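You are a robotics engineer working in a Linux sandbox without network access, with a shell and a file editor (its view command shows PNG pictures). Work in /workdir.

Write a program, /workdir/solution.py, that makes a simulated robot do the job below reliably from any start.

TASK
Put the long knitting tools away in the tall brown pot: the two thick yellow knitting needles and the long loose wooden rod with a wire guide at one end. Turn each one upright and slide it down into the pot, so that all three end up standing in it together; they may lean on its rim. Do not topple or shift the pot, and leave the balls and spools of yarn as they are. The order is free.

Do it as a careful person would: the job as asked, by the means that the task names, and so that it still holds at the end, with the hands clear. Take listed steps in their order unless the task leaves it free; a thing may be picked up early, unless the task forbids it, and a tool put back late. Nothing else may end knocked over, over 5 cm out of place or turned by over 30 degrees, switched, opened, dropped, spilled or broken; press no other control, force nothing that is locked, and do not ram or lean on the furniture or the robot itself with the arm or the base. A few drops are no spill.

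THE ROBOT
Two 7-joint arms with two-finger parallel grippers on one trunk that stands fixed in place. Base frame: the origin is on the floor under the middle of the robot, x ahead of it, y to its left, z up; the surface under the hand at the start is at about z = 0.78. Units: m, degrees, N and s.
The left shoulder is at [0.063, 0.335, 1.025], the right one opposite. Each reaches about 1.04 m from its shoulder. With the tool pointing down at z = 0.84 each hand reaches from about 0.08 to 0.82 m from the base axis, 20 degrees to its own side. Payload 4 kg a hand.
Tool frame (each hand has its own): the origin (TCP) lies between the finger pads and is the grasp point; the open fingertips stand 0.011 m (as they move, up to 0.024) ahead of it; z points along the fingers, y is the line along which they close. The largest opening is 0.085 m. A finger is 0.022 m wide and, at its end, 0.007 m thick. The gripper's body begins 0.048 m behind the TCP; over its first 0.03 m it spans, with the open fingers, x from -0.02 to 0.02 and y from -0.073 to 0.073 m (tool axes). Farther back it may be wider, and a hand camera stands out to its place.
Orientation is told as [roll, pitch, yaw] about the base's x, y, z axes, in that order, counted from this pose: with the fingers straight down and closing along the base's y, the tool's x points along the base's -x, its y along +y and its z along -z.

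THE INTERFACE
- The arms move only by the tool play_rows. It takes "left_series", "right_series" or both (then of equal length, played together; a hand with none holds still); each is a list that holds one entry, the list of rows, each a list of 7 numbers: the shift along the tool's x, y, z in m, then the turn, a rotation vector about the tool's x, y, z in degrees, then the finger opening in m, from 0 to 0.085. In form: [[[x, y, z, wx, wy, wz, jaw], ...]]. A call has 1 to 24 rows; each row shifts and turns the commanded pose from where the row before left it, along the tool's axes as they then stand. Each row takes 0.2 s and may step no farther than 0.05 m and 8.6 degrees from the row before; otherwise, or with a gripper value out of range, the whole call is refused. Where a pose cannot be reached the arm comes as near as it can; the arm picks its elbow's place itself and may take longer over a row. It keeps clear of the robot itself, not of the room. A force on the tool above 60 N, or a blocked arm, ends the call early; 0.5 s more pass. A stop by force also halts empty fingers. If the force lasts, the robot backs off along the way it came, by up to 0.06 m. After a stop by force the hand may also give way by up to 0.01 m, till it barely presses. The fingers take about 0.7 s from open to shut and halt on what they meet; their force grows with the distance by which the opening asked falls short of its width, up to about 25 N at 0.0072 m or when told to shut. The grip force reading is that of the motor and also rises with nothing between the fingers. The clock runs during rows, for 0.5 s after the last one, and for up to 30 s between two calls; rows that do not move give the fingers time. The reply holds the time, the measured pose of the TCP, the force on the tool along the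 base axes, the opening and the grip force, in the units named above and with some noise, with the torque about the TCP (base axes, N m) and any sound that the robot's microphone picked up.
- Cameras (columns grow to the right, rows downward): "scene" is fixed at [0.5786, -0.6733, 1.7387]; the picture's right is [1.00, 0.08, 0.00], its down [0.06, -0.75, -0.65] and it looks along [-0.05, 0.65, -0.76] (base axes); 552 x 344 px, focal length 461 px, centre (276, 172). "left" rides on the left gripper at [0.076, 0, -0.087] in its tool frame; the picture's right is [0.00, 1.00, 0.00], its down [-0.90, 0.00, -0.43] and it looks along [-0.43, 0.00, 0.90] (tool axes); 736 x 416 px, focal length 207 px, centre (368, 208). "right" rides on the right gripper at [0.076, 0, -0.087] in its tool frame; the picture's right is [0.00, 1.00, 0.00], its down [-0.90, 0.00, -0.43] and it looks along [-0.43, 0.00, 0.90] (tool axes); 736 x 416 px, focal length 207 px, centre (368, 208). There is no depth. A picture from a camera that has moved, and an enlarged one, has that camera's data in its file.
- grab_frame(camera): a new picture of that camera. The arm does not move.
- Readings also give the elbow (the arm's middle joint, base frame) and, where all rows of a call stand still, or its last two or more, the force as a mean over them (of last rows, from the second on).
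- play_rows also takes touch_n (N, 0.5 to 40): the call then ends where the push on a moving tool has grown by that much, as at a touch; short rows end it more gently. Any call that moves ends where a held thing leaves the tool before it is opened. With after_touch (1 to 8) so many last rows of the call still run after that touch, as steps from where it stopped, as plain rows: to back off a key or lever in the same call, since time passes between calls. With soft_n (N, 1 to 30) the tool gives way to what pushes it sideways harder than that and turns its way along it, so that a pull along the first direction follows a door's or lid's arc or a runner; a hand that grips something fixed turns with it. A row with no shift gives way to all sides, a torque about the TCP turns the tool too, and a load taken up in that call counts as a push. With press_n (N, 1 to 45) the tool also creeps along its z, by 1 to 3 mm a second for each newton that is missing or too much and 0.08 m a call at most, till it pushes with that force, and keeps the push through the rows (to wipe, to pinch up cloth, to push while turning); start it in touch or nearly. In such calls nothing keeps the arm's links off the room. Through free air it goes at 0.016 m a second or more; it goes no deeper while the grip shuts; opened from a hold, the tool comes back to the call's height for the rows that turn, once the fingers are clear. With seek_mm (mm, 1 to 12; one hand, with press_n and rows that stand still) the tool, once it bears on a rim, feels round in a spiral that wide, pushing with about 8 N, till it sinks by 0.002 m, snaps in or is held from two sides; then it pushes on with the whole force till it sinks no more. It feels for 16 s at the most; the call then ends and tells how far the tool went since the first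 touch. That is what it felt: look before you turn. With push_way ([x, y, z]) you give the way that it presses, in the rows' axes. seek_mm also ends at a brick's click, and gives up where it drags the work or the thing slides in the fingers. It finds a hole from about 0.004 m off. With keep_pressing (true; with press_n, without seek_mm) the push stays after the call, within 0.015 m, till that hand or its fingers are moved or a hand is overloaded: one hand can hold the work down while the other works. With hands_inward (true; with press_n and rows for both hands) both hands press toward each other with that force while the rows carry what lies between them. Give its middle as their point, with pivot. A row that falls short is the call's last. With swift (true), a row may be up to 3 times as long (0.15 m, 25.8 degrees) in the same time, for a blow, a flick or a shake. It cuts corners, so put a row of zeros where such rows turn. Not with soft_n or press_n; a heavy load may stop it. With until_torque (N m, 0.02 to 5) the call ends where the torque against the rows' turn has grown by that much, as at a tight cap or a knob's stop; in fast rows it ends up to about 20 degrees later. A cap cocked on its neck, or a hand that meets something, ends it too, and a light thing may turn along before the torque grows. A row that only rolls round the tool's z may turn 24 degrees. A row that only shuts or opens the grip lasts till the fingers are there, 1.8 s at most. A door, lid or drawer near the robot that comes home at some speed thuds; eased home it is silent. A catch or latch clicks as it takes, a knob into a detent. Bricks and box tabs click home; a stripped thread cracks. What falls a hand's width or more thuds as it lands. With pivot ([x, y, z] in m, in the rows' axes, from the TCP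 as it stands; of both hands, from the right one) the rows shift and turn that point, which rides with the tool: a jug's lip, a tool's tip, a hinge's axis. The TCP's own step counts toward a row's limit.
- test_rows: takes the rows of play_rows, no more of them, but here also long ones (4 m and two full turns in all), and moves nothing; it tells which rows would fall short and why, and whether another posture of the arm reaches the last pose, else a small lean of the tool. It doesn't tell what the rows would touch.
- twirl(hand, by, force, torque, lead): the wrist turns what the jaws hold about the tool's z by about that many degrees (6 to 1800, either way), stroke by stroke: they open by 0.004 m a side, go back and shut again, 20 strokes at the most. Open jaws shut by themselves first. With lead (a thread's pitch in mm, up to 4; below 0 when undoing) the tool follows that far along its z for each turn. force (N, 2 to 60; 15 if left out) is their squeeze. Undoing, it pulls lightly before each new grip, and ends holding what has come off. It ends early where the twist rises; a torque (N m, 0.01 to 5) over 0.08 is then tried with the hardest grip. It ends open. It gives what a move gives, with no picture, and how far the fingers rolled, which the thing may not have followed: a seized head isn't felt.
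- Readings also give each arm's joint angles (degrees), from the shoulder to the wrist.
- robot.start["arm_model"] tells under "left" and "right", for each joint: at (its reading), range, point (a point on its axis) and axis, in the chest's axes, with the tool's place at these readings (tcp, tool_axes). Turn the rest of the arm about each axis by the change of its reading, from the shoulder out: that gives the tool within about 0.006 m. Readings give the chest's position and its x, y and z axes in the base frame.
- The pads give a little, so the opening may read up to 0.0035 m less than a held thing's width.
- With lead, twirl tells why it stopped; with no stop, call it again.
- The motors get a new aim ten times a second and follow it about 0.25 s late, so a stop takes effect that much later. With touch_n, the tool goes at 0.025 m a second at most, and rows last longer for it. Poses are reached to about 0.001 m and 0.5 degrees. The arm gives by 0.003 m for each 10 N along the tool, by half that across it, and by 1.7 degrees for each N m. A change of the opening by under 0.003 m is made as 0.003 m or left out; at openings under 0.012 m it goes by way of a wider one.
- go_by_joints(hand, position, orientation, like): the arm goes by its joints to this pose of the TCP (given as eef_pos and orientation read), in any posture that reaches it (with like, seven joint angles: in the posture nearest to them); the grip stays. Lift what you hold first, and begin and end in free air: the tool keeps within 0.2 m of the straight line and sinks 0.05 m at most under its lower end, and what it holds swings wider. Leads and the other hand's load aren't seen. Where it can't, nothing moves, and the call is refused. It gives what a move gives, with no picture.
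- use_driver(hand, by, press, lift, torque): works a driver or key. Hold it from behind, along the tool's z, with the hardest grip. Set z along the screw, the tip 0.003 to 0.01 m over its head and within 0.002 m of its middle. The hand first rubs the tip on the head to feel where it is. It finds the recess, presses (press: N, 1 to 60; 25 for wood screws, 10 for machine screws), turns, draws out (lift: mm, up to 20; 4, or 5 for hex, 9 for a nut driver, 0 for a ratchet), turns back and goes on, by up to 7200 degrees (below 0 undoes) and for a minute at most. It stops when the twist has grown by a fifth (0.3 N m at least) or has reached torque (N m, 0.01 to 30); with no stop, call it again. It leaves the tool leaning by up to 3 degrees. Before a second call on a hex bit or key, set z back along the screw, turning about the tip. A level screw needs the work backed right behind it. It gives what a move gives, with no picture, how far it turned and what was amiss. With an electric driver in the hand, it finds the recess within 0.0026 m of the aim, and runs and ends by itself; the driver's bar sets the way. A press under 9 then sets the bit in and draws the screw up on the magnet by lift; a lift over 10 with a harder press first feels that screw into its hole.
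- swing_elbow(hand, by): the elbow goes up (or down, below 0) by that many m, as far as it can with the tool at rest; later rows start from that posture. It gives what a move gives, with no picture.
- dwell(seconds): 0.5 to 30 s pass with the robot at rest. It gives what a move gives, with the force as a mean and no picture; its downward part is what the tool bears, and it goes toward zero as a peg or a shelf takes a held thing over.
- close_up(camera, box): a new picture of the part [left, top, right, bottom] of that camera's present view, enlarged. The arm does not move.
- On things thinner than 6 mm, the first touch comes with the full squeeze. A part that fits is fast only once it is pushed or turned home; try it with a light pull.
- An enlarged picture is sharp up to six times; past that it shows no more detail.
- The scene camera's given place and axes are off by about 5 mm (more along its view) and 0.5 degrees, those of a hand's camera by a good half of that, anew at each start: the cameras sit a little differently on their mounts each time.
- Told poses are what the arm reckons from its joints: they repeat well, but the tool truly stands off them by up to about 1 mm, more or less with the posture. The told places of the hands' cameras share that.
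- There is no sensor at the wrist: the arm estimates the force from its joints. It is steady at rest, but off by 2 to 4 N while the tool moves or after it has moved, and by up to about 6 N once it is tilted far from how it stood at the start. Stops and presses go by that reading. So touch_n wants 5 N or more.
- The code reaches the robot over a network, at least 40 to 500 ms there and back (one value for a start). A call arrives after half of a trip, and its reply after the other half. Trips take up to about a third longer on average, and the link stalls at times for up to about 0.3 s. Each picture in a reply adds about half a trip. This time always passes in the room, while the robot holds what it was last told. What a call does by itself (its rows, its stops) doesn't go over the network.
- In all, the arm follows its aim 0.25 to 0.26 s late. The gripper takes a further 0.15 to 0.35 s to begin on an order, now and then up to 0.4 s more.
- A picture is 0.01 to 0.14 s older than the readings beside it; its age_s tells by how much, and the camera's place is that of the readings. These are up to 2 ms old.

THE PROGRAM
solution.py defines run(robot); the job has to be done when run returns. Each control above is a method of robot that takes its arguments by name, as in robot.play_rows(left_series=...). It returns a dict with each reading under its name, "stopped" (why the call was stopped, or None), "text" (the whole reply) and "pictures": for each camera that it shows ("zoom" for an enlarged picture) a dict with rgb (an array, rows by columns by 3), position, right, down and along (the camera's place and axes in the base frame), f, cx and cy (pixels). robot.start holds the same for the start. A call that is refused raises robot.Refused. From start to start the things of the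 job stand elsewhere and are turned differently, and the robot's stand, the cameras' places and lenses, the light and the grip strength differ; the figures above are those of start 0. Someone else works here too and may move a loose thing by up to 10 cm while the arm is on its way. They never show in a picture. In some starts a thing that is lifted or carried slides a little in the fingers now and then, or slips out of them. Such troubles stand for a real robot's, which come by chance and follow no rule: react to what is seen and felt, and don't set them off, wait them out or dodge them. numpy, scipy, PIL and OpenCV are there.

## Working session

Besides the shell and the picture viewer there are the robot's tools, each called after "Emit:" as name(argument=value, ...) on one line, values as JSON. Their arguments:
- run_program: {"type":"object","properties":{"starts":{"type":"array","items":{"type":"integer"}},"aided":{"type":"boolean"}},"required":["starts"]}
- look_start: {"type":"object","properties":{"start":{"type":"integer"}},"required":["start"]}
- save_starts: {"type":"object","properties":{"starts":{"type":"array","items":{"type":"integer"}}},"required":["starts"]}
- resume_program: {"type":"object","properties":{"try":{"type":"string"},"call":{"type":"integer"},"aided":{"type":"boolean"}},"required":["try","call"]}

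Start 0 reads:
clock: 0.0
left_eef_pos: [0.3592, 0.1116, 1.2093]
left_orientation: [0.0, 0.0, 0.0]
left_wrist_force: [0.0, 0.0, 0.0]
left_ft_torque: [0.0, 0.0, 0.0]
left_width: 0.0853
left_gripper_force: 0.0
left_joint angles: [32.2, 9.1, -4.8, 66.5, 0.8, 104.4, 143.2]
left_elbow: [0.1189, 0.2991, 1.4399]
right_eef_pos: [0.3376, -0.1652, 1.2218]
right_orientation: [0.4, 0.2, -0.1]
right_wrist_force: [0.0, 0.0, 0.0]
right_ft_torque: [0.0, 0.0, 0.0]
right_width: 0.0853
right_gripper_force: 0.1
right_joint angles: [30.7, 2.8, 0.6, 71.3, -0.5, 105.9, 149.7]
right_elbow: [0.0799, -0.3241, 1.4451]
chest position: [-0.0, -0.0001, 1.0248]
chest axes: [[1.0, -0.0002, 0.0], [0.0002, 1.0, 0.0], [0.0, 0.0, 1.0]]
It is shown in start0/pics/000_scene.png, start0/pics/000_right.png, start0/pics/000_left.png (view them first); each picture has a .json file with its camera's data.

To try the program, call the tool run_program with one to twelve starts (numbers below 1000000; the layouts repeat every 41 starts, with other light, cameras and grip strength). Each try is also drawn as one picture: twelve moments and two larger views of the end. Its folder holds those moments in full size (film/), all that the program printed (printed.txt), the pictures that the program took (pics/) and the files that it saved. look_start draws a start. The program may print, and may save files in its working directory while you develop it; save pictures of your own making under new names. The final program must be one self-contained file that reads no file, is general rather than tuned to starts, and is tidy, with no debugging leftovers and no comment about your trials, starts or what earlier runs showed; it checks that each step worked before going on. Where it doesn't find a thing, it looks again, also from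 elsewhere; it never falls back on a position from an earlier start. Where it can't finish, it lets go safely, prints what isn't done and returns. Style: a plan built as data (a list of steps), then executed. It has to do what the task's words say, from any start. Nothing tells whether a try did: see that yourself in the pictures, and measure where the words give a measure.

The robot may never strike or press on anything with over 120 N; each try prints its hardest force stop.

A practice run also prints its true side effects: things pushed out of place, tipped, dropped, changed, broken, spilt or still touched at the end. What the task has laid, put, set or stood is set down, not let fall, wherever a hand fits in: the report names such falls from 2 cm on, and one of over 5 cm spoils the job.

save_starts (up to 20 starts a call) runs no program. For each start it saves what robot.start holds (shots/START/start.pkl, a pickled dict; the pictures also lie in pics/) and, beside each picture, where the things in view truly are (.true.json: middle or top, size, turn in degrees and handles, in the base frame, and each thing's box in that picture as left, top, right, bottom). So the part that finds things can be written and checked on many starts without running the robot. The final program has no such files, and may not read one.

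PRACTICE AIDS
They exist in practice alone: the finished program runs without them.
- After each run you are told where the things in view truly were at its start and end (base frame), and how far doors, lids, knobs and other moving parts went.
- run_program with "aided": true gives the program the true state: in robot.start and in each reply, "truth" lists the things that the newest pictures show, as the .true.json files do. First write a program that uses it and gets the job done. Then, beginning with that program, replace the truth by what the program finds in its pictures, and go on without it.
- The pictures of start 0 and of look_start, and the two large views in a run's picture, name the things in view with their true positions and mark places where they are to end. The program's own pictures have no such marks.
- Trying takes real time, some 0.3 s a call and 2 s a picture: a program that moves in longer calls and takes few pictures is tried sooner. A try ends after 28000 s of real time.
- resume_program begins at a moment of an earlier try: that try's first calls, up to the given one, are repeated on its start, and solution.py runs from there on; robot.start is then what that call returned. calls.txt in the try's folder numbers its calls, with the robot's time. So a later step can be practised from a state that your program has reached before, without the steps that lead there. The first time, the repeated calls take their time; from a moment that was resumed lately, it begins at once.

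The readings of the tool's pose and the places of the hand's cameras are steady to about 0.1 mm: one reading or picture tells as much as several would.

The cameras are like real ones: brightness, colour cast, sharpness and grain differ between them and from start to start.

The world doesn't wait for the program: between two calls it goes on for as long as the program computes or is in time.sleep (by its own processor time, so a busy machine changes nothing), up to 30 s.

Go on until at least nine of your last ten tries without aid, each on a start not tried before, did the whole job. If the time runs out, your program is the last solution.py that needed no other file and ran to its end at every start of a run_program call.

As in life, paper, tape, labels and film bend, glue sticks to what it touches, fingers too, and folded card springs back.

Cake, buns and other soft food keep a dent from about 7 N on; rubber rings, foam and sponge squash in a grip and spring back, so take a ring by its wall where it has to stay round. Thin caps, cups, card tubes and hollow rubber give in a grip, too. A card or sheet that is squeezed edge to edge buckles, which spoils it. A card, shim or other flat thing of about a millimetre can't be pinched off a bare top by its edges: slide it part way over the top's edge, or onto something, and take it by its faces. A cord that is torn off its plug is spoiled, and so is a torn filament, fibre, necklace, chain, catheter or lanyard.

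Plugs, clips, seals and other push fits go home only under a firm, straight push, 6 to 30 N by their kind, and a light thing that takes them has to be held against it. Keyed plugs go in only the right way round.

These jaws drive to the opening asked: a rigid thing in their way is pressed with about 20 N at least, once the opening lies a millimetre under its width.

```bash
cd /workdir; ls -laR . | head -50; cat start0/pics/*.json; nproc; free -g; python3 -V; pip list 2>/dev/null
```

```text
.:
total 16
drwxr-xr-x  4 agent agent 4096 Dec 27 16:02 .
drwxr-xr-x 22 root  root  4096 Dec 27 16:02 ..
drwxr-xr-x  2 agent agent 4096 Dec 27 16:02 pics
drwxr-xr-x  3 agent agent 4096 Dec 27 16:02 start0

./pics:
total 8
drwxr-xr-x 2 agent agent 4096 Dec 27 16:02 .
drwxr-xr-x 4 agent agent 4096 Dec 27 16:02 ..

./start0:
total 12
drwxr-xr-x 3 agent agent 4096 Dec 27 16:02 .
drwxr-xr-x 4 agent agent 4096 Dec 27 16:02 ..
drwxr-xr-x 2 agent agent 4096 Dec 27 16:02 pics

./start0/pics:
total 1264
drwxr-xr-x 2 agent agent   4096 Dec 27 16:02 .
drwxr-xr-x 3 agent agent   4096 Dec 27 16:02 ..
-rw-r--r-- 1 agent agent    197 Jan  1  1970 000_left.json
-rw-r--r-- 1 agent agent 471031 Jan  1  1970 000_left.png
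-rw-r--r-- 1 agent agent    194 Jan  1  1970 000_right.json
-rw-r--r-- 1 agent agent 442394 Jan  1  1970 000_right.png
-rw-r--r-- 1 agent agent    198 Jan  1  1970 000_scene.json
-rw-r--r-- 1 agent agent 353682 Jan  1  1970 000_scene.png
{"position": [0.2829, 0.1114, 1.2958], "right": [0.0008, 1.0, -0.0004], "down": [0.9019, -0.0006, 0.4321], "along": [0.4321, -0.0007, -0.9018], "f": 207.2, "cx": 368.0, "cy": 208.0, "age_s": 0.029}{"position": [0.2606, -0.165, 1.3088], "right": [0.004, 1.0, 0.0069], "down": [0.9034, -0.0065, 0.4289], "along": [0.4289, 0.0046, -0.9034], "f": 207.2, "cx": 368.0, "cy": 208.0, "age_s": 0.021}{"position": [0.5786, -0.6733, 1.7387], "right": [0.9968, 0.0796, 0.0], "down": [0.0602, -0.7538, -0.6544], "along": [-0.0521, 0.6523, -0.7562], "f": 461.2, "cx": 276.0, "cy": 172.0, "age_s": 0.033}2
               total        used        free      shared  buff/cache   available
Mem:               3           0           3           0           0           3
Swap:              0           0           0
Python 3.13.15
```

View /workdir/start0/pics/000_scene.png

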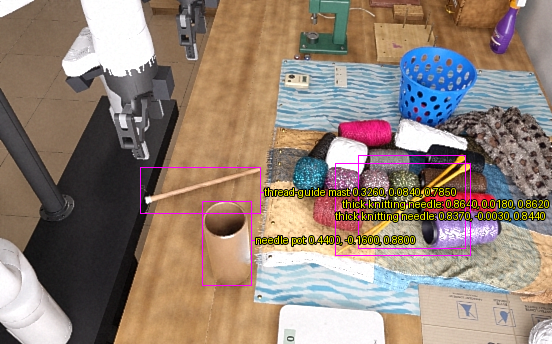

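View /workdir/start0/pics/000_right.png

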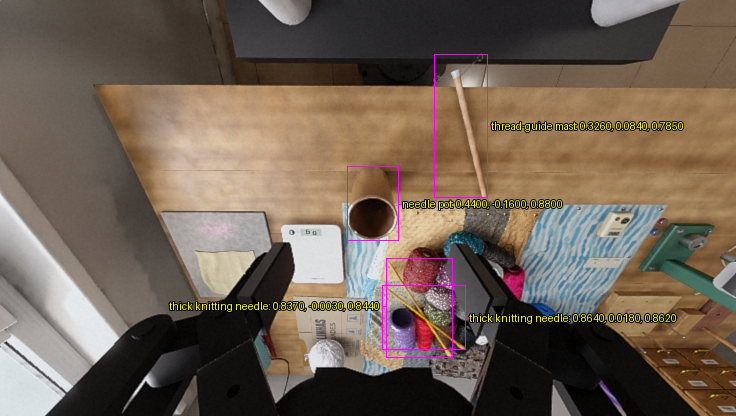

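View /workdir/start0/pics/000_left.png

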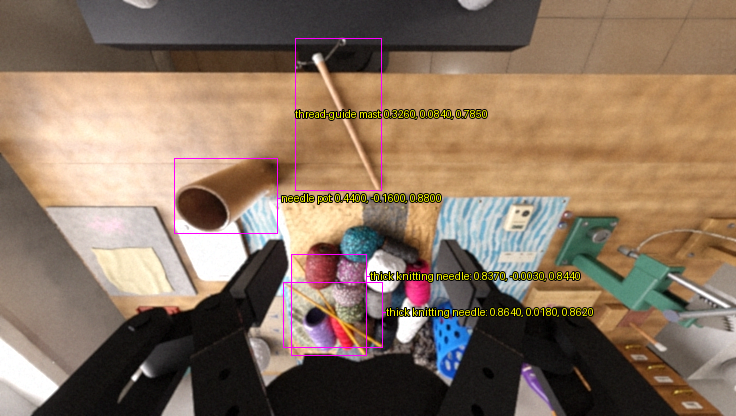

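Emit:
save_starts(starts=[0,1,2,3,4,5,6,7,8,9,10,11,12,13,14,15,16,17,18,19])

```text
shots/0: start.pkl, pics/000_scene.true.json, pics/000_right.true.json, pics/000_left.true.json
shots/1: start.pkl, pics/000_scene.true.json, pics/000_right.true.json, pics/000_left.true.json
shots/2: start.pkl, pics/000_scene.true.json, pics/000_right.true.json, pics/000_left.true.json
shots/3: start.pkl, pics/000_scene.true.json, pics/000_right.true.json, pics/000_left.true.json
shots/4: start.pkl, pics/000_scene.true.json, pics/000_right.true.json, pics/000_left.true.json
shots/5: start.pkl, pics/000_scene.true.json, pics/000_right.true.json, pics/000_left.true.json
shots/6: start.pkl, pics/000_scene.true.json, pics/000_right.true.json, pics/000_left.true.json
shots/7: start.pkl, pics/000_scene.true.json, pics/000_right.true.json, pics/000_left.true.json
shots/8: start.pkl, pics/000_scene.true.json, pics/000_right.true.json, pics/000_left.true.json
shots/9: start.pkl, pics/000_scene.true.json, pics/000_right.true.json, pics/000_left.true.json
shots/10: start.pkl, pics/000_scene.true.json, pics/000_right.true.json, pics/000_left.true.json
shots/11: start.pkl, pics/000_scene.true.json, pics/000_right.true.json, pics/000_left.true.json
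shots/12: start.pkl, pics/000_scene.true.json, pics/000_right.true.json, pics/000_left.true.json
shots/13: start.pkl, pics/000_scene.true.json, pics/000_right.true.json, pics/000_left.true.json
shots/14: start.pkl, pics/000_scene.true.json, pics/000_right.true.json, pics/000_left.true.json
shots/15: start.pkl, pics/000_scene.true.json, pics/000_right.true.json, pics/000_left.true.json
shots/16: start.pkl, pics/000_scene.true.json, pics/000_right.true.json, pics/000_left.true.json
shots/17: start.pkl, pics/000_scene.true.json, pics/000_right.true.json, pics/000_left.true.json
shots/18: start.pkl, pics/000_scene.true.json, pics/000_right.true.json, pics/000_left.true.json
shots/19: start.pkl, pics/000_scene.true.json, pics/000_right.true.json, pics/000_left.true.json
```

```bash
cd /workdir; ls -R shots | head -40; cat shots/0/pics/*.true.json; python3 -c "
import pickle
d=pickle.load(open('shots/0/start.pkl','rb'))
for k,v in d.items():
    if k=='pictures':
        for c,p in v.items(): print(c,{a:(b.shape if hasattr(b,'shape') else b) for a,b in p.items()})
    else: print(k,v)
"
```

```text
shots:
0
1
10
11
12
13
14
15
16
17
18
19
2
3
4
5
6
7
8
9

shots/0:
pics
start.pkl

shots/0/pics:
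000_left.json
000_left.png
000_left.true.json
000_right.json
000_right.png
000_right.true.json
000_scene.json
000_scene.png
000_scene.true.json

shots/1:
pics
start.pkl
{"time_s": 0.0, "things": [{"name": "thick knitting needle", "centre": [0.864, 0.018, 0.862], "size": [0.016, 0.007, 0.402], "yaw": 137.0, "tilt": 92, "foot_top_z": [0.85, 0.873], "box": [283, 282, 382, 347]}, {"name": "needle pot", "centre": [0.44, -0.16, 0.88], "size": [0.09, 0.09, 0.2], "yaw": -90.0, "tilt": 0, "foot_top_z": [0.78, 0.98], "box": [174, 158, 277, 233]}, {"name": "thick knitting needle", "centre": [0.837, -0.003, 0.844], "size": [0.016, 0.007, 0.402], "yaw": -48.0, "tilt": 105, "foot_top_z": [0.786, 0.903], "box": [291, 254, 366, 355]}, {"name": "thread-guide mast", "centre": [0.326, 0.084, 0.785], "size": [0.112, 0.017, 0.319], "yaw": -65.0, "tilt": 90, "foot_top_z": [0.768, 0.803], "box": [295, 38, 381, 190]}]}{"time_s": 0.0, "things": [{"name": "thick knitting needle", "centre": [0.864, 0.018, 0.862], "size": [0.016, 0.007, 0.402], "yaw": 137.0, "tilt": 92, "foot_top_z": [0.85, 0.873], "box": [382, 285, 465, 349]}, {"name": "needle pot", "centre": [0.44, -0.16, 0.88], "size": [0.09, 0.09, 0.2], "yaw": -90.0, "tilt": 0, "foot_top_z": [0.78, 0.98], "box": [347, 166, 398, 240]}, {"name": "thick knitting needle", "centre": [0.837, -0.003, 0.844], "size": [0.016, 0.007, 0.402], "yaw": -48.0, "tilt": 105, "foot_top_z": [0.786, 0.903], "box": [386, 258, 452, 357]}, {"name": "thread-guide mast", "centre": [0.326, 0.084, 0.785], "size": [0.112, 0.017, 0.319], "yaw": -65.0, "tilt": 90, "foot_top_z": [0.768, 0.803], "box": [434, 54, 487, 197]}]}{"time_s": 0.0, "things": [{"name": "thick knitting needle", "centre": [0.864, 0.018, 0.862], "size": [0.016, 0.007, 0.402], "yaw": 137.0, "tilt": 92, "foot_top_z":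 [0.85, 0.873], "box": [358, 155, 465, 248]}, {"name": "needle pot", "centre": [0.44, -0.16, 0.88], "size": [0.09, 0.09, 0.2], "yaw": -90.0, "tilt": 0, "foot_top_z": [0.78, 0.98], "box": [202, 201, 251, 285]}, {"name": "thick knitting needle", "centre": [0.837, -0.003, 0.844], "size": [0.016, 0.007, 0.402], "yaw": -48.0, "tilt": 105, "foot_top_z": [0.786, 0.903], "box": [335, 163, 470, 255]}, {"name": "thread-guide mast", "centre": [0.326, 0.084, 0.785], "size": [0.112, 0.017, 0.319], "yaw": -65.0, "tilt": 90, "foot_top_z": [0.768, 0.803], "box": [140, 167, 260, 213]}]}stopped None
text clock: 0.0
left_eef_pos: [0.3592, 0.1116, 1.2093]
left_orientation: [0.0, 0.0, 0.0]
left_wrist_force: [0.0, 0.0, 0.0]
left_ft_torque: [0.0, 0.0, 0.0]
left_width: 0.0853
left_gripper_force: 0.0
left_joint angles: [32.2, 9.1, -4.8, 66.5, 0.8, 104.4, 143.2]
left_elbow: [0.1189, 0.2991, 1.4399]
right_eef_pos: [0.3376, -0.1652, 1.2218]
right_orientation: [0.4, 0.2, -0.1]
right_wrist_force: [0.0, 0.0, 0.0]
right_ft_torque: [0.0, 0.0, 0.0]
right_width: 0.0853
right_gripper_force: 0.1
right_joint angles: [30.7, 2.8, 0.6, 71.3, -0.5, 105.9, 149.7]
right_elbow: [0.0799, -0.3241, 1.4451]
chest position: [-0.0, -0.0001, 1.0248]
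chest axes: [[1.0, -0.0002, 0.0], [0.0002, 1.0, 0.0], [0.0, 0.0, 1.0]]
clock 0.0
left_eef_pos [0.3592, 0.1116, 1.2093]
left_orientation [0.0, 0.0, 0.0]
left_wrist_force [0.0, 0.0, 0.0]
left_ft_torque [0.0, 0.0, 0.0]
left_width 0.0853
left_gripper_force 0.0
left_joint angles [32.2, 9.1, -4.8, 66.5, 0.8, 104.4, 143.2]
left_elbow [0.1189, 0.2991, 1.4399]
right_eef_pos [0.3376, -0.1652, 1.2218]
right_orientation [0.4, 0.2, -0.1]
right_wrist_force [0.0, 0.0, 0.0]
right_ft_torque [0.0, 0.0, 0.0]
right_width 0.0853
right_gripper_force 0.1
right_joint angles [30.7, 2.8, 0.6, 71.3, -0.5, 105.9, 149.7]
right_elbow [0.0799, -0.3241, 1.4451]
chest position [-0.0, -0.0001, 1.0248]
chest axes [[1.0, -0.0002, 0.0], [0.0002, 1.0, 0.0], [0.0, 0.0, 1.0]]
scene {'position': (3,), 'right': (3,), 'down': (3,), 'along': (3,), 'f': 461.2, 'cx': 276.0, 'cy': 172.0, 'age_s': 0.033, 'rgb': (344, 552, 3)}
right {'position': (3,), 'right': (3,), 'down': (3,), 'along': (3,), 'f': 207.2, 'cx': 368.0, 'cy': 208.0, 'age_s': 0.021, 'rgb': (416, 736, 3)}
left {'position': (3,), 'right': (3,), 'down': (3,), 'along': (3,), 'f': 207.2, 'cx': 368.0, 'cy': 208.0, 'age_s': 0.029, 'rgb': (416, 736, 3)}
arm_model {'left': {'at': [32.17, 9.14, -4.78, 66.47, 0.75, 104.38, 143.24], 'range': [[-175.0, 175.0], [-126.0, 126.0], [-175.0, 175.0], [2.0, 145.0], [-175.0, 175.0], [-117.0, 117.0], [-175.0, 175.0]], 'point': [[0.06, 0.33, -0.1284], [0.0629, 0.3345, 0.0], [0.0946, 0.3221, 0.2077], [0.119, 0.2992, 0.4155], [0.2771, 0.1735, 0.4675], [0.3592, 0.1121, 0.4939], [0.3592, 0.1118, 0.3264]], 'axis': [[0.0, 0.0, -1.0], [0.5325, 0.8464, 0.0], [0.1345, -0.0846, 0.9873], [0.6003, 0.7997, -0.0132], [0.7765, -0.5788, 0.249], [0.5977, 0.8017, -0.0005], [0.0003, -0.0009, -1.0]], 'slides': [False, False, False, False, False, False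, False], 'tcp': [0.3592, 0.1117, 0.1844], 'tool_axes': [[-1.0, -0.0009, -0.0003], [-0.0009, 1.0, -0.0009], [0.0003, -0.0009, -1.0]]}, 'right': {'at': [30.67, 2.75, 0.64, 71.32, -0.46, 105.88, 149.72], 'range': [[-175.0, 175.0], [-126.0, 126.0], [-175.0, 175.0], [2.0, 145.0], [-175.0, 175.0], [-117.0, 117.0], [-175.0, 175.0]], 'point': [[0.06, -0.33, -0.1284], [0.0627, -0.3346, 0.0], [0.0747, -0.335, 0.2101], [0.0802, -0.3243, 0.4203], [0.2505, -0.2184, 0.4775], [0.3386, -0.1673, 0.5065], [0.338, -0.166, 0.3391]], 'axis': [[0.0, 0.0, 1.0], [-0.51, 0.8601, 0.0], [-0.0413, -0.0245, -0.9988], [-0.5004, 0.8658, -0.0005], [-0.8325, -0.4813, -0.2744], [-0.5023, 0.8647, 0.0073], [0.003, -0.0067, 1.0]], 'slides': [False, False, False, False, False, False, False], 'tcp': [0.3376, -0.1651, 0.197], 'tool_axes': [[-1.0, 0.0023, 0.003], [0.0023, 1.0, 0.0067], [-0.003, 0.0067, -1.0]]}}
```

Emit:
save_starts(starts=[20,21,22,23,24,25,26,27,28,29,30])

```text
shots/20: start.pkl, pics/000_scene.true.json, pics/000_right.true.json, pics/000_left.true.json
shots/21: start.pkl, pics/000_scene.true.json, pics/000_right.true.json, pics/000_left.true.json
shots/22: start.pkl, pics/000_scene.true.json, pics/000_right.true.json, pics/000_left.true.json
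shots/23: start.pkl, pics/000_scene.true.json, pics/000_right.true.json, pics/000_left.true.json
shots/24: start.pkl, pics/000_scene.true.json, pics/000_right.true.json, pics/000_left.true.json
shots/25: start.pkl, pics/000_scene.true.json, pics/000_right.true.json, pics/000_left.true.json
shots/26: start.pkl, pics/000_scene.true.json, pics/000_right.true.json, pics/000_left.true.json
shots/27: start.pkl, pics/000_scene.true.json, pics/000_right.true.json, pics/000_left.true.json
shots/28: start.pkl, pics/000_scene.true.json, pics/000_right.true.json, pics/000_left.true.json
shots/29: start.pkl, pics/000_scene.true.json, pics/000_right.true.json, pics/000_left.true.json
shots/30: start.pkl, pics/000_scene.true.json, pics/000_right.true.json, pics/000_left.true.json
```

```bash
cd /workdir; cat > tl.py <<'E'
import json,pickle,numpy as np,sys
for s in range(31):
    try: d=pickle.load(open(f'shots/{s}/start.pkl','rb'))
    except: continue
    print(s, d['left_eef_pos'],d['right_eef_pos'],d['chest position'],d['chest axes'][0],np.round(d['pictures']['scene']['position'],2),d['pictures']['scene']['f'],d['pictures']['left']['f'])
    seen=set()
    for c in ['scene','left','right']:
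        for t in json.load(open(f'shots/{s}/pics/000_{c}.true.json'))['things']:
            k=(t['name'],tuple(t['centre']))
            if k in seen: continue
            seen.add(k)
            print('    ',t['name'][:14],t['centre'],t['size'],t['yaw'],t['tilt'],t['foot_top_z'])
E
python3 tl.py
```

```text
0 [0.3592, 0.1116, 1.2093] [0.3376, -0.1652, 1.2218] [-0.0, -0.0001, 1.0248] [1.0, -0.0002, 0.0] [ 0.58 -0.67  1.74] 461.2 207.2
     thick knitting [0.864, 0.018, 0.862] [0.016, 0.007, 0.402] 137.0 92 [0.85, 0.873]
     needle pot [0.44, -0.16, 0.88] [0.09, 0.09, 0.2] -90.0 0 [0.78, 0.98]
     thick knitting [0.837, -0.003, 0.844] [0.016, 0.007, 0.402] -48.0 105 [0.786, 0.903]
     thread-guide m [0.326, 0.084, 0.785] [0.112, 0.017, 0.319] -65.0 90 [0.768, 0.803]
1 [0.3486, 0.1406, 1.1716] [0.3559, -0.1228, 1.2145] [0.0, 0.0001, 1.0249] [1.0, -0.0002, 0.0] [ 1.16 -0.25  1.79] 287.6 207.2
     thick knitting [0.914, 0.018, 0.862] [0.016, 0.007, 0.402] 137.0 92 [0.85, 0.873]
     needle pot [0.49, -0.16, 0.88] [0.09, 0.09, 0.2] -90.0 0 [0.78, 0.98]
     thick knitting [0.887, -0.003, 0.844] [0.016, 0.007, 0.402] -48.0 105 [0.786, 0.903]
     thread-guide m [0.376, 0.084, 0.785] [0.112, 0.017, 0.319] -65.0 90 [0.768, 0.803]
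2 [0.3596, 0.112, 1.1711] [0.3457, -0.1503, 1.1712] [-0.0003, -0.0, 1.0249] [1.0, -0.0002, 0.0] [1.15 0.53 1.57] 416.9 207.2
     thick knitting [0.864, 0.018, 0.862] [0.016, 0.007, 0.402] 137.0 92 [0.85, 0.873]
     needle pot [0.44, -0.16, 0.88] [0.09, 0.09, 0.2] -90.0 0 [0.78, 0.98]
     thick knitting [0.837, -0.003, 0.844] [0.016, 0.007, 0.402] -48.0 105 [0.786, 0.903]
     thread-guide m [0.326, 0.084, 0.785] [0.112, 0.017, 0.319] -65.0 90 [0.768, 0.803]
     ball of ladder [0.613, 0.104, 0.833] [0.109, 0.082, 0.084] 75.0 91 [0.791, 0.874]
3 [0.352, 0.134, 1.2153] [0.3559, -0.1232, 1.2058] [0.0001, 0.0, 1.0248] [1.0, -0.0002, 0.0] [0.64 0.75 1.65] 446.1 207.2
     thick knitting [0.864, 0.018, 0.862] [0.016, 0.007, 0.402] 137.0 92 [0.85, 0.873]
     needle pot [0.44, -0.16, 0.88] [0.09, 0.09, 0.2] -90.0 0 [0.78, 0.98]
     thick knitting [0.837, -0.003, 0.844] [0.016, 0.007, 0.402] -48.0 105 [0.786, 0.903]
     thread-guide m [0.326, 0.084, 0.785] [0.112, 0.017, 0.319] -65.0 90 [0.768, 0.803]
4 [0.3586, 0.1153, 1.1708] [0.3346, -0.1722, 1.2008] [0.0, 0.0, 1.0249] [1.0, 0.0, 0.0] [ 1.11 -0.61  1.54] 356.8 207.2
     thick knitting [0.864, 0.018, 0.862] [0.016, 0.007, 0.402] 137.0 92 [0.85, 0.873]
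     needle pot [0.44, -0.16, 0.88] [0.09, 0.09, 0.2] -90.0 0 [0.78, 0.98]
     thick knitting [0.837, -0.003, 0.844] [0.016, 0.007, 0.402] -48.0 105 [0.786, 0.903]
     thread-guide m [0.326, 0.084, 0.785] [0.112, 0.017, 0.319] -65.0 90 [0.768, 0.803]
     ball of ladder [0.613, 0.104, 0.833] [0.109, 0.082, 0.084] 75.0 91 [0.791, 0.874]
5 [0.3333, 0.1747, 1.2211] [0.4065, -0.2142, 1.1715] [-0.0001, -0.0001, 1.0247] [1.0, 0.0, 0.0] [ 1.11 -0.04  1.83] 278.0 207.2
     thick knitting [0.864, 0.018, 0.862] [0.016, 0.007, 0.402] 137.0 92 [0.85, 0.873]
     needle pot [0.44, -0.16, 0.88] [0.09, 0.09, 0.2] -90.0 0 [0.78, 0.98]
     thick knitting [0.837, -0.003, 0.844] [0.016, 0.007, 0.402] -48.0 105 [0.786, 0.903]
     thread-guide m [0.326, 0.084, 0.785] [0.112, 0.017, 0.319] -65.0 90 [0.768, 0.803]Traceback (most recent call last):
  File "/workdir/tl.py", line 12, in <module>
    print('    ',t['name'][:14],t['centre'],t['size'],t['yaw'],t['tilt'],t['foot_top_z'])
                                            ~^^^^^^^^
KeyError: 'size'
```

```bash
cd /workdir; sed -i "s/print('    ',t\['name'\].*/print('    ',t['name'][:18],*[t.get(k) for k in ['centre','size','yaw','tilt','foot_top_z']]) if 'size' in t else print('    ',t)/; s/tuple(t\['centre'\])/str(t.get('centre'))/" tl.py; python3 tl.py | tail -n +30
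```

```text
     needle pot [0.44, -0.16, 0.88] [0.09, 0.09, 0.2] -90.0 0 [0.78, 0.98]
     thick knitting nee [0.837, -0.003, 0.844] [0.016, 0.007, 0.402] -48.0 105 [0.786, 0.903]
     thread-guide mast [0.326, 0.084, 0.785] [0.112, 0.017, 0.319] -65.0 90 [0.768, 0.803]
     {'name': 'kitchen scale tare button', 'centre': [0.584, -0.385, 0.799], 'handles': [[0.584, -0.385, 0.801]], 'moves': 'slides', 'axis': [0.0, 0.0, -1.0], 'now': -0.0, 'shut_open': [0.0, 0.002]}
6 [0.3394, 0.1611, 1.2106] [0.3398, -0.1617, 1.2003] [0.0, 0.0, 1.0248] [1.0, 0.0, 0.0] [ 0.99 -0.45  1.78] 331.5 207.2
     thick knitting nee [0.864, 0.018, 0.862] [0.016, 0.007, 0.402] 137.0 92 [0.85, 0.873]
     needle pot [0.44, -0.16, 0.88] [0.09, 0.09, 0.2] -90.0 0 [0.78, 0.98]
     thick knitting nee [0.837, -0.003, 0.844] [0.016, 0.007, 0.402] -48.0 105 [0.786, 0.903]
     thread-guide mast [0.326, 0.084, 0.785] [0.112, 0.017, 0.319] -65.0 90 [0.768, 0.803]
7 [0.3556, 0.1225, 1.1917] [0.3385, -0.1637, 1.1915] [0.0, -0.0001, 1.0248] [1.0, 0.0, 0.0] [ 0.78 -0.78  1.55] 462.4 207.2
     thick knitting nee [0.864, 0.018, 0.862] [0.016, 0.007, 0.402] 137.0 92 [0.85, 0.873]
     needle pot [0.44, -0.16, 0.88] [0.09, 0.09, 0.2] -90.0 0 [0.78, 0.98]
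     thick knitting nee [0.837, -0.003, 0.844] [0.016, 0.007, 0.402] -48.0 105 [0.786, 0.903]
     thread-guide mast [0.326, 0.084, 0.785] [0.112, 0.017, 0.319] -65.0 90 [0.768, 0.803]
     ball of ladder rib [0.613, 0.104, 0.833] [0.109, 0.082, 0.084] 75.0 91 [0.791, 0.874]
8 [0.3589, 0.1124, 1.1714] [0.3459, -0.1482, 1.171] [-0.0001, 0.0002, 1.0248] [1.0, -0.0002, 0.0] [0.62 0.58 1.81] 447.8 207.2
     thick knitting nee [0.864, 0.018, 0.862] [0.016, 0.007, 0.402] 137.0 92 [0.85, 0.873]
     needle pot [0.44, -0.16, 0.88] [0.09, 0.09, 0.2] -90.0 0 [0.78, 0.98]
     thick knitting nee [0.837, -0.003, 0.844] [0.016, 0.007, 0.402] -48.0 105 [0.786, 0.903]
     thread-guide mast [0.326, 0.084, 0.785] [0.112, 0.017, 0.319] -65.0 90 [0.768, 0.803]
     ball of ladder rib [0.613, 0.104, 0.833] [0.109, 0.082, 0.084] 75.0 91 [0.791, 0.874]
9 [0.3702, 0.0642, 1.1708] [0.306, -0.2185, 1.2245] [0.0, -0.0001, 1.0247] [1.0, -0.0002, 0.0] [0.72 0.61 1.67] 433.1 207.2
     thick knitting nee [0.864, -0.082, 0.862] [0.016, 0.007, 0.402] 137.0 92 [0.85, 0.873]
     needle pot [0.44, -0.26, 0.88] [0.09, 0.09, 0.2] -90.0 0 [0.78, 0.98]
     thick knitting nee [0.837, -0.103, 0.844] [0.016, 0.007, 0.402] -48.0 105 [0.786, 0.903]
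     thread-guide mast [0.326, -0.016, 0.785] [0.112, 0.017, 0.319] -65.0 90 [0.768, 0.803]
     ball of ladder rib [0.613, 0.004, 0.833] [0.109, 0.082, 0.084] 75.0 91 [0.791, 0.874]
10 [0.3699, 0.069, 1.171] [0.3907, -0.2426, 1.1712] [-0.0002, -0.0001, 1.0248] [1.0, 0.0, 0.0] [0.71 0.66 1.62] 444.2 207.2
     thick knitting nee [0.914, -0.082, 0.862] [0.016, 0.007, 0.402] 137.0 92 [0.85, 0.873]
     needle pot [0.49, -0.26, 0.88] [0.09, 0.09, 0.2] -90.0 0 [0.78, 0.98]
     thick knitting nee [0.887, -0.103, 0.844] [0.016, 0.007, 0.402] -48.0 105 [0.786, 0.903]
     thread-guide mast [0.376, -0.016, 0.785] [0.112, 0.017, 0.319] -65.0 90 [0.768, 0.803]
11 [0.3732, 0.2693, 1.1712] [0.3642, -0.096, 1.1715] [-0.0002, -0.0001, 1.0249] [1.0, -0.0002, 0.0] [1.09 1.15 1.69] 472.6 207.2
     thick knitting nee [0.964, 0.118, 0.862] [0.016, 0.007, 0.402] 137.0 92 [0.85, 0.873]
     needle pot [0.54, -0.06, 0.88] [0.09, 0.09, 0.2] -90.0 0 [0.78, 0.98]
     thick knitting nee [0.937, 0.097, 0.844] [0.016, 0.007, 0.402] -48.0 105 [0.786, 0.903]
     thread-guide mast [0.426, 0.184, 0.785] [0.112, 0.017, 0.319] -65.0 90 [0.768, 0.803]
12 [0.3602, 0.1091, 1.1706] [0.3326, -0.1763, 1.233] [-0.0, -0.0, 1.0248] [1.0, -0.0002, 0.0] [ 1.   -0.39  1.82] 311.1 207.2
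     thick knitting nee [0.864, -0.032, 0.862] [0.016, 0.007, 0.402] 137.0 92 [0.85, 0.873]
     needle pot [0.44, -0.21, 0.88] [0.09, 0.09, 0.2] -90.0 0 [0.78, 0.98]
     thick knitting nee [0.837, -0.053, 0.844] [0.016, 0.007, 0.402] -48.0 105 [0.786, 0.903]
     thread-guide mast [0.326, 0.034, 0.785] [0.112, 0.017, 0.319] -65.0 90 [0.768, 0.803]
     ball of ladder rib [0.613, 0.054, 0.833] [0.109, 0.082, 0.084] 75.0 91 [0.791, 0.874]
13 [0.3332, 0.1751, 1.2309] [0.3476, -0.1432, 1.2133] [-0.0, 0.0001, 1.0248] [1.0, -0.0002, 0.0] [ 1.1  -0.34  1.75] 300.1 207.2
     thick knitting nee [0.864, 0.018, 0.862] [0.016, 0.007, 0.402] 137.0 92 [0.85, 0.873]
     needle pot [0.44, -0.16, 0.88] [0.09, 0.09, 0.2] -90.0 0 [0.78, 0.98]
     thick knitting nee [0.837, -0.003, 0.844] [0.016, 0.007, 0.402] -48.0 105 [0.786, 0.903]
     thread-guide mast [0.326, 0.084, 0.785] [0.112, 0.017, 0.319] -65.0 90 [0.768, 0.803]
14 [0.3366, 0.1677, 1.2032] [0.3424, -0.1563, 1.171] [0.0001, -0.0001, 1.025] [1.0, -0.0002, 0.0] [ 1.13 -0.23  1.82] 300.4 207.2
     thick knitting nee [0.914, 0.018, 0.862] [0.016, 0.007, 0.402] 137.0 92 [0.85, 0.873]
     needle pot [0.49, -0.16, 0.88] [0.09, 0.09, 0.2] -90.0 0 [0.78, 0.98]
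     thick knitting nee [0.887, -0.003, 0.844] [0.016, 0.007, 0.402] -48.0 105 [0.786, 0.903]
     thread-guide mast [0.376, 0.084, 0.785] [0.112, 0.017, 0.319] -65.0 90 [0.768, 0.803]
15 [0.3445, 0.1515, 1.1712] [0.4043, -0.2198, 1.1712] [-0.0001, 0.0001, 1.0248] [1.0, -0.0002, 0.0] [1.18 0.28 1.7 ] 336.2 207.2
     thick knitting nee [0.864, 0.018, 0.862] [0.016, 0.007, 0.402] 137.0 92 [0.85, 0.873]
     needle pot [0.44, -0.16, 0.88] [0.09, 0.09, 0.2] -90.0 0 [0.78, 0.98]
     thick knitting nee [0.837, -0.003, 0.844] [0.016, 0.007, 0.402] -48.0 105 [0.786, 0.903]
     thread-guide mast [0.326, 0.084, 0.785] [0.112, 0.017, 0.319] -65.0 90 [0.768, 0.803]
     ball of ladder rib [0.613, 0.104, 0.833] [0.109, 0.082, 0.084] 75.0 91 [0.791, 0.874]
     {'name': 'kitchen scale tare button', 'centre': [0.584, -0.385, 0.799], 'handles': [[0.584, -0.385, 0.801]], 'moves': 'slides', 'axis': [0.0, 0.0, -1.0], 'now': -0.0, 'shut_open': [0.0, 0.002]}
16 [0.3486, 0.1417, 1.171] [0.3348, -0.171, 1.2356] [-0.0001, 0.0, 1.0248] [1.0, -0.0002, 0.0] [1.02 0.6  1.57] 423.8 207.2
     thick knitting nee [0.864, -0.032, 0.862] [0.016, 0.007, 0.402] 137.0 92 [0.85, 0.873]
     needle pot [0.44, -0.21, 0.88] [0.09, 0.09, 0.2] -90.0 0 [0.78, 0.98]
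     thick knitting nee [0.837, -0.053, 0.844] [0.016, 0.007, 0.402] -48.0 105 [0.786, 0.903]
     thread-guide mast [0.326, 0.034, 0.785] [0.112, 0.017, 0.319] -65.0 90 [0.768, 0.803]
     ball of ladder rib [0.613, 0.054, 0.833] [0.109, 0.082, 0.084] 75.0 91 [0.791, 0.874]
17 [0.3459, 0.1486, 1.171] [0.3852, -0.2508, 1.1715] [0.0001, 0.0, 1.0247] [1.0, -0.0002, 0.0] [0.71 0.47 1.84] 441.8 207.2
     thick knitting nee [0.864, -0.032, 0.862] [0.016, 0.007, 0.402] 137.0 92 [0.85, 0.873]
     needle pot [0.44, -0.21, 0.88] [0.09, 0.09, 0.2] -90.0 0 [0.78, 0.98]
     thick knitting nee [0.837, -0.053, 0.844] [0.016, 0.007, 0.402] -48.0 105 [0.786, 0.903]
     thread-guide mast [0.326, 0.034, 0.785] [0.112, 0.017, 0.319] -65.0 90 [0.768, 0.803]
     ball of ladder rib [0.613, 0.054, 0.833] [0.109, 0.082, 0.084] 75.0 91 [0.791, 0.874]
18 [0.349, 0.1408, 1.171] [0.3387, -0.1639, 1.1923] [-0.0001, -0.0002, 1.0249] [1.0, 0.0, 0.0] [ 0.65 -0.83  1.53] 449.3 207.2
     thick knitting nee [0.864, 0.018, 0.862] [0.016, 0.007, 0.402] 137.0 92 [0.85, 0.873]
     needle pot [0.44, -0.16, 0.88] [0.09, 0.09, 0.2] -90.0 0 [0.78, 0.98]
     thick knitting nee [0.837, -0.003, 0.844] [0.016, 0.007, 0.402] -48.0 105 [0.786, 0.903]
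     thread-guide mast [0.326, 0.084, 0.785] [0.112, 0.017, 0.319] -65.0 90 [0.768, 0.803]
     ball of ladder rib [0.613, 0.104, 0.833] [0.109, 0.082, 0.084] 75.0 91 [0.791, 0.874]
19 [0.3362, 0.1676, 1.1711] [0.3521, -0.1322, 1.2031] [-0.0001, -0.0001, 1.0249] [1.0, -0.0002, 0.0] [ 1.23 -0.38  1.68] 328.0 207.2
     thick knitting nee [0.964, 0.068, 0.862] [0.016, 0.007, 0.402] 137.0 92 [0.85, 0.873]
     needle pot [0.54, -0.11, 0.88] [0.09, 0.09, 0.2] -90.0 0 [0.78, 0.98]
     thick knitting nee [0.937, 0.047, 0.844] [0.016, 0.007, 0.402] -48.0 105 [0.786, 0.903]
     thread-guide mast [0.426, 0.134, 0.785] [0.112, 0.017, 0.319] -65.0 90 [0.768, 0.803]
20 [0.3496, 0.141, 1.1709] [0.3502, -0.1373, 1.1711] [-0.0001, -0.0, 1.0245] [1.0, -0.0002, 0.0] [0.49 0.79 1.66] 418.7 207.2
     thick knitting nee [0.864, 0.068, 0.862] [0.016, 0.007, 0.402] 137.0 92 [0.85, 0.873]
     needle pot [0.44, -0.11, 0.88] [0.09, 0.09, 0.2] -90.0 0 [0.78, 0.98]
     thick knitting nee [0.837, 0.047, 0.844] [0.016, 0.007, 0.402] -48.0 105 [0.786, 0.903]
     thread-guide mast [0.326, 0.134, 0.785] [0.112, 0.017, 0.319] -65.0 90 [0.768, 0.803]
     ball of ladder rib [0.613, 0.154, 0.833] [0.109, 0.082, 0.084] 75.0 91 [0.791, 0.874]
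21 [0.3422, 0.1569, 1.1939] [0.3518, -0.1309, 1.1705] [0.0001, -0.0002, 1.0248] [1.0, -0.0002, 0.0] [ 1.23 -0.38  1.6 ] 305.9 207.2
     thick knitting nee [0.864, 0.018, 0.862] [0.016, 0.007, 0.402] 137.0 92 [0.85, 0.873]
     needle pot [0.44, -0.16, 0.88] [0.09, 0.09, 0.2] -90.0 0 [0.78, 0.98]
     thick knitting nee [0.837, -0.003, 0.844] [0.016, 0.007, 0.402] -48.0 105 [0.786, 0.903]
     thread-guide mast [0.326, 0.084, 0.785] [0.112, 0.017, 0.319] -65.0 90 [0.768, 0.803]
22 [0.362, 0.1034, 1.191] [0.3266, -0.1873, 1.196] [0.0001, -0.0001, 1.0247] [1.0, -0.0002, 0.0] [0.84 0.55 1.69] 421.1 207.2
     thick knitting nee [0.864, -0.082, 0.862] [0.016, 0.007, 0.402] 137.0 92 [0.85, 0.873]
     needle pot [0.44, -0.26, 0.88] [0.09, 0.09, 0.2] -90.0 0 [0.78, 0.98]
     thick knitting nee [0.837, -0.103, 0.844] [0.016, 0.007, 0.402] -48.0 105 [0.786, 0.903]
     thread-guide mast [0.326, -0.016, 0.785] [0.112, 0.017, 0.319] -65.0 90 [0.768, 0.803]
     ball of ladder rib [0.613, 0.004, 0.833] [0.109, 0.082, 0.084] 75.0 91 [0.791, 0.874]
23 [0.3532, 0.1298, 1.2075] [0.3441, -0.1513, 1.1712] [0.0002, 0.0, 1.0247] [1.0, -0.0002, 0.0] [0.88 0.76 2.06] 472.6 207.2
     thick knitting nee [0.864, 0.018, 0.862] [0.016, 0.007, 0.402] 137.0 92 [0.85, 0.873]
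     needle pot [0.44, -0.16, 0.88] [0.09, 0.09, 0.2] -90.0 0 [0.78, 0.98]
     thick knitting nee [0.837, -0.003, 0.844] [0.016, 0.007, 0.402] -48.0 105 [0.786, 0.903]
     thread-guide mast [0.326, 0.084, 0.785] [0.112, 0.017, 0.319] -65.0 90 [0.768, 0.803]
24 [0.3605, 0.1061, 1.2139] [0.3317, -0.1774, 1.2235] [-0.0, -0.0001, 1.0249] [1.0, -0.0002, 0.0] [0.57 0.82 1.54] 434.7 207.2
     thick knitting nee [0.864, 0.018, 0.862] [0.016, 0.007, 0.402] 137.0 92 [0.85, 0.873]
     needle pot [0.44, -0.16, 0.88] [0.09, 0.09, 0.2] -90.0 0 [0.78, 0.98]
     thick knitting nee [0.837, -0.003, 0.844] [0.016, 0.007, 0.402] -48.0 105 [0.786, 0.903]
     thread-guide mast [0.326, 0.084, 0.785] [0.112, 0.017, 0.319] -65.0 90 [0.768, 0.803]
25 [0.3302, 0.1805, 1.2259] [0.3465, -0.1466, 1.1712] [-0.0001, -0.0002, 1.0247] [1.0, -0.0002, 0.0] [1.12 0.63 1.55] 422.3 207.2
     thick knitting nee [0.864, 0.068, 0.862] [0.016, 0.007, 0.402] 137.0 92 [0.85, 0.873]
     needle pot [0.44, -0.11, 0.88] [0.09, 0.09, 0.2] -90.0 0 [0.78, 0.98]
     thick knitting nee [0.837, 0.047, 0.844] [0.016, 0.007, 0.402] -48.0 105 [0.786, 0.903]
     thread-guide mast [0.326, 0.134, 0.785] [0.112, 0.017, 0.319] -65.0 90 [0.768, 0.803]
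26 [0.3375, 0.1668, 1.1709] [0.3306, -0.1777, 1.229] [-0.0001, -0.0002, 1.0247] [1.0, -0.0002, 0.0] [ 0.95 -0.5   1.76] 359.1 207.2
     thick knitting nee [0.864, 0.018, 0.862] [0.016, 0.007, 0.402] 137.0 92 [0.85, 0.873]
     needle pot [0.44, -0.16, 0.88] [0.09, 0.09, 0.2] -90.0 0 [0.78, 0.98]
     thick knitting nee [0.837, -0.003, 0.844] [0.016, 0.007, 0.402] -48.0 105 [0.786, 0.903]
     thread-guide mast [0.326, 0.084, 0.785] [0.112, 0.017, 0.319] -65.0 90 [0.768, 0.803]
     ball of ladder rib [0.613, 0.104, 0.833] [0.109, 0.082, 0.084] 75.0 91 [0.791, 0.874]
27 [0.3468, 0.1476, 1.171] [0.3863, -0.2499, 1.1711] [-0.0, -0.0002, 1.0248] [1.0, -0.0002, 0.0] [1.12 0.54 1.54] 423.9 207.2
     thick knitting nee [0.864, -0.032, 0.862] [0.016, 0.007, 0.402] 137.0 92 [0.85, 0.873]
     needle pot [0.44, -0.21, 0.88] [0.09, 0.09, 0.2] -90.0 0 [0.78, 0.98]
     thick knitting nee [0.837, -0.053, 0.844] [0.016, 0.007, 0.402] -48.0 105 [0.786, 0.903]
     thread-guide mast [0.326, 0.034, 0.785] [0.112, 0.017, 0.319] -65.0 90 [0.768, 0.803]
     ball of ladder rib [0.613, 0.054, 0.833] [0.109, 0.082, 0.084] 75.0 91 [0.791, 0.874]
28 [0.3439, 0.1526, 1.1708] [0.3598, -0.1068, 1.1713] [0.0, -0.0, 1.0247] [1.0, -0.0002, 0.0] [ 0.61 -0.59  1.77] 459.0 207.2
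     thick knitting nee [0.864, 0.068, 0.862] [0.016, 0.007, 0.402] 137.0 92 [0.85, 0.873]
     needle pot [0.44, -0.11, 0.88] [0.09, 0.09, 0.2] -90.0 0 [0.78, 0.98]
     thick knitting nee [0.837, 0.047, 0.844] [0.016, 0.007, 0.402] -48.0 105 [0.786, 0.903]
     thread-guide mast [0.326, 0.134, 0.785] [0.112, 0.017, 0.319] -65.0 90 [0.768, 0.803]
     ball of ladder rib [0.613, 0.154, 0.833] [0.109, 0.082, 0.084] 75.0 91 [0.791, 0.874]
29 [0.3649, 0.0907, 1.2082] [0.3444, -0.1514, 1.2098] [-0.0001, 0.0001, 1.025] [1.0, -0.0002, 0.0] [0.92 0.85 1.95] 472.6 207.2
     thick knitting nee [0.914, -0.032, 0.862] [0.016, 0.007, 0.402] 137.0 92 [0.85, 0.873]
     needle pot [0.49, -0.21, 0.88] [0.09, 0.09, 0.2] -90.0 0 [0.78, 0.98]
     thick knitting nee [0.887, -0.053, 0.844] [0.016, 0.007, 0.402] -48.0 105 [0.786, 0.903]
     thread-guide mast [0.376, 0.034, 0.785] [0.112, 0.017, 0.319] -65.0 90 [0.768, 0.803]
30 [0.3602, 0.1096, 1.1716] [0.3221, -0.1946, 1.2388] [0.0001, 0.0002, 1.0248] [1.0, -0.0002, 0.0] [ 1.17 -0.27  1.8 ] 300.1 207.2
     thick knitting nee [0.914, -0.082, 0.862] [0.016, 0.007, 0.402] 137.0 92 [0.85, 0.873]
     needle pot [0.49, -0.26, 0.88] [0.09, 0.09, 0.2] -90.0 0 [0.78, 0.98]
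     thick knitting nee [0.887, -0.103, 0.844] [0.016, 0.007, 0.402] -48.0 105 [0.786, 0.903]
     thread-guide mast [0.376, -0.016, 0.785] [0.112, 0.017, 0.319] -65.0 90 [0.768, 0.803]
```

```bash
cd /workdir; mkdir -p v; cat > mont.py <<'E'
import pickle,numpy as np,sys
from PIL import Image,ImageDraw
def mont(ims,cols,name,labels=None):
    w=max(i.shape[1] for i in ims);h=max(i.shape[0] for i in ims)
    rows=(len(ims)+cols-1)//cols
    M=Image.new('RGB',(w*cols,h*rows))
    for k,i in enumerate(ims):
        M.paste(Image.fromarray(i),((k%cols)*w,(k//cols)*h))
        if labels: ImageDraw.Draw(M).text(((k%cols)*w+3,(k//cols)*h+3),str(labels[k]),fill=(255,0,0))
    M.save(name)
if __name__=='__main__':
    for g in range(3):
        ss=range(g*12,min(31,g*12+12))
        mont([pickle.load(open(f'shots/{s}/start.pkl','rb'))['pictures']['scene']['rgb'] for s in ss],3,f'v/scene{g}.png',list(ss))
E
python3 mont.py
```

```text
(no output)
```

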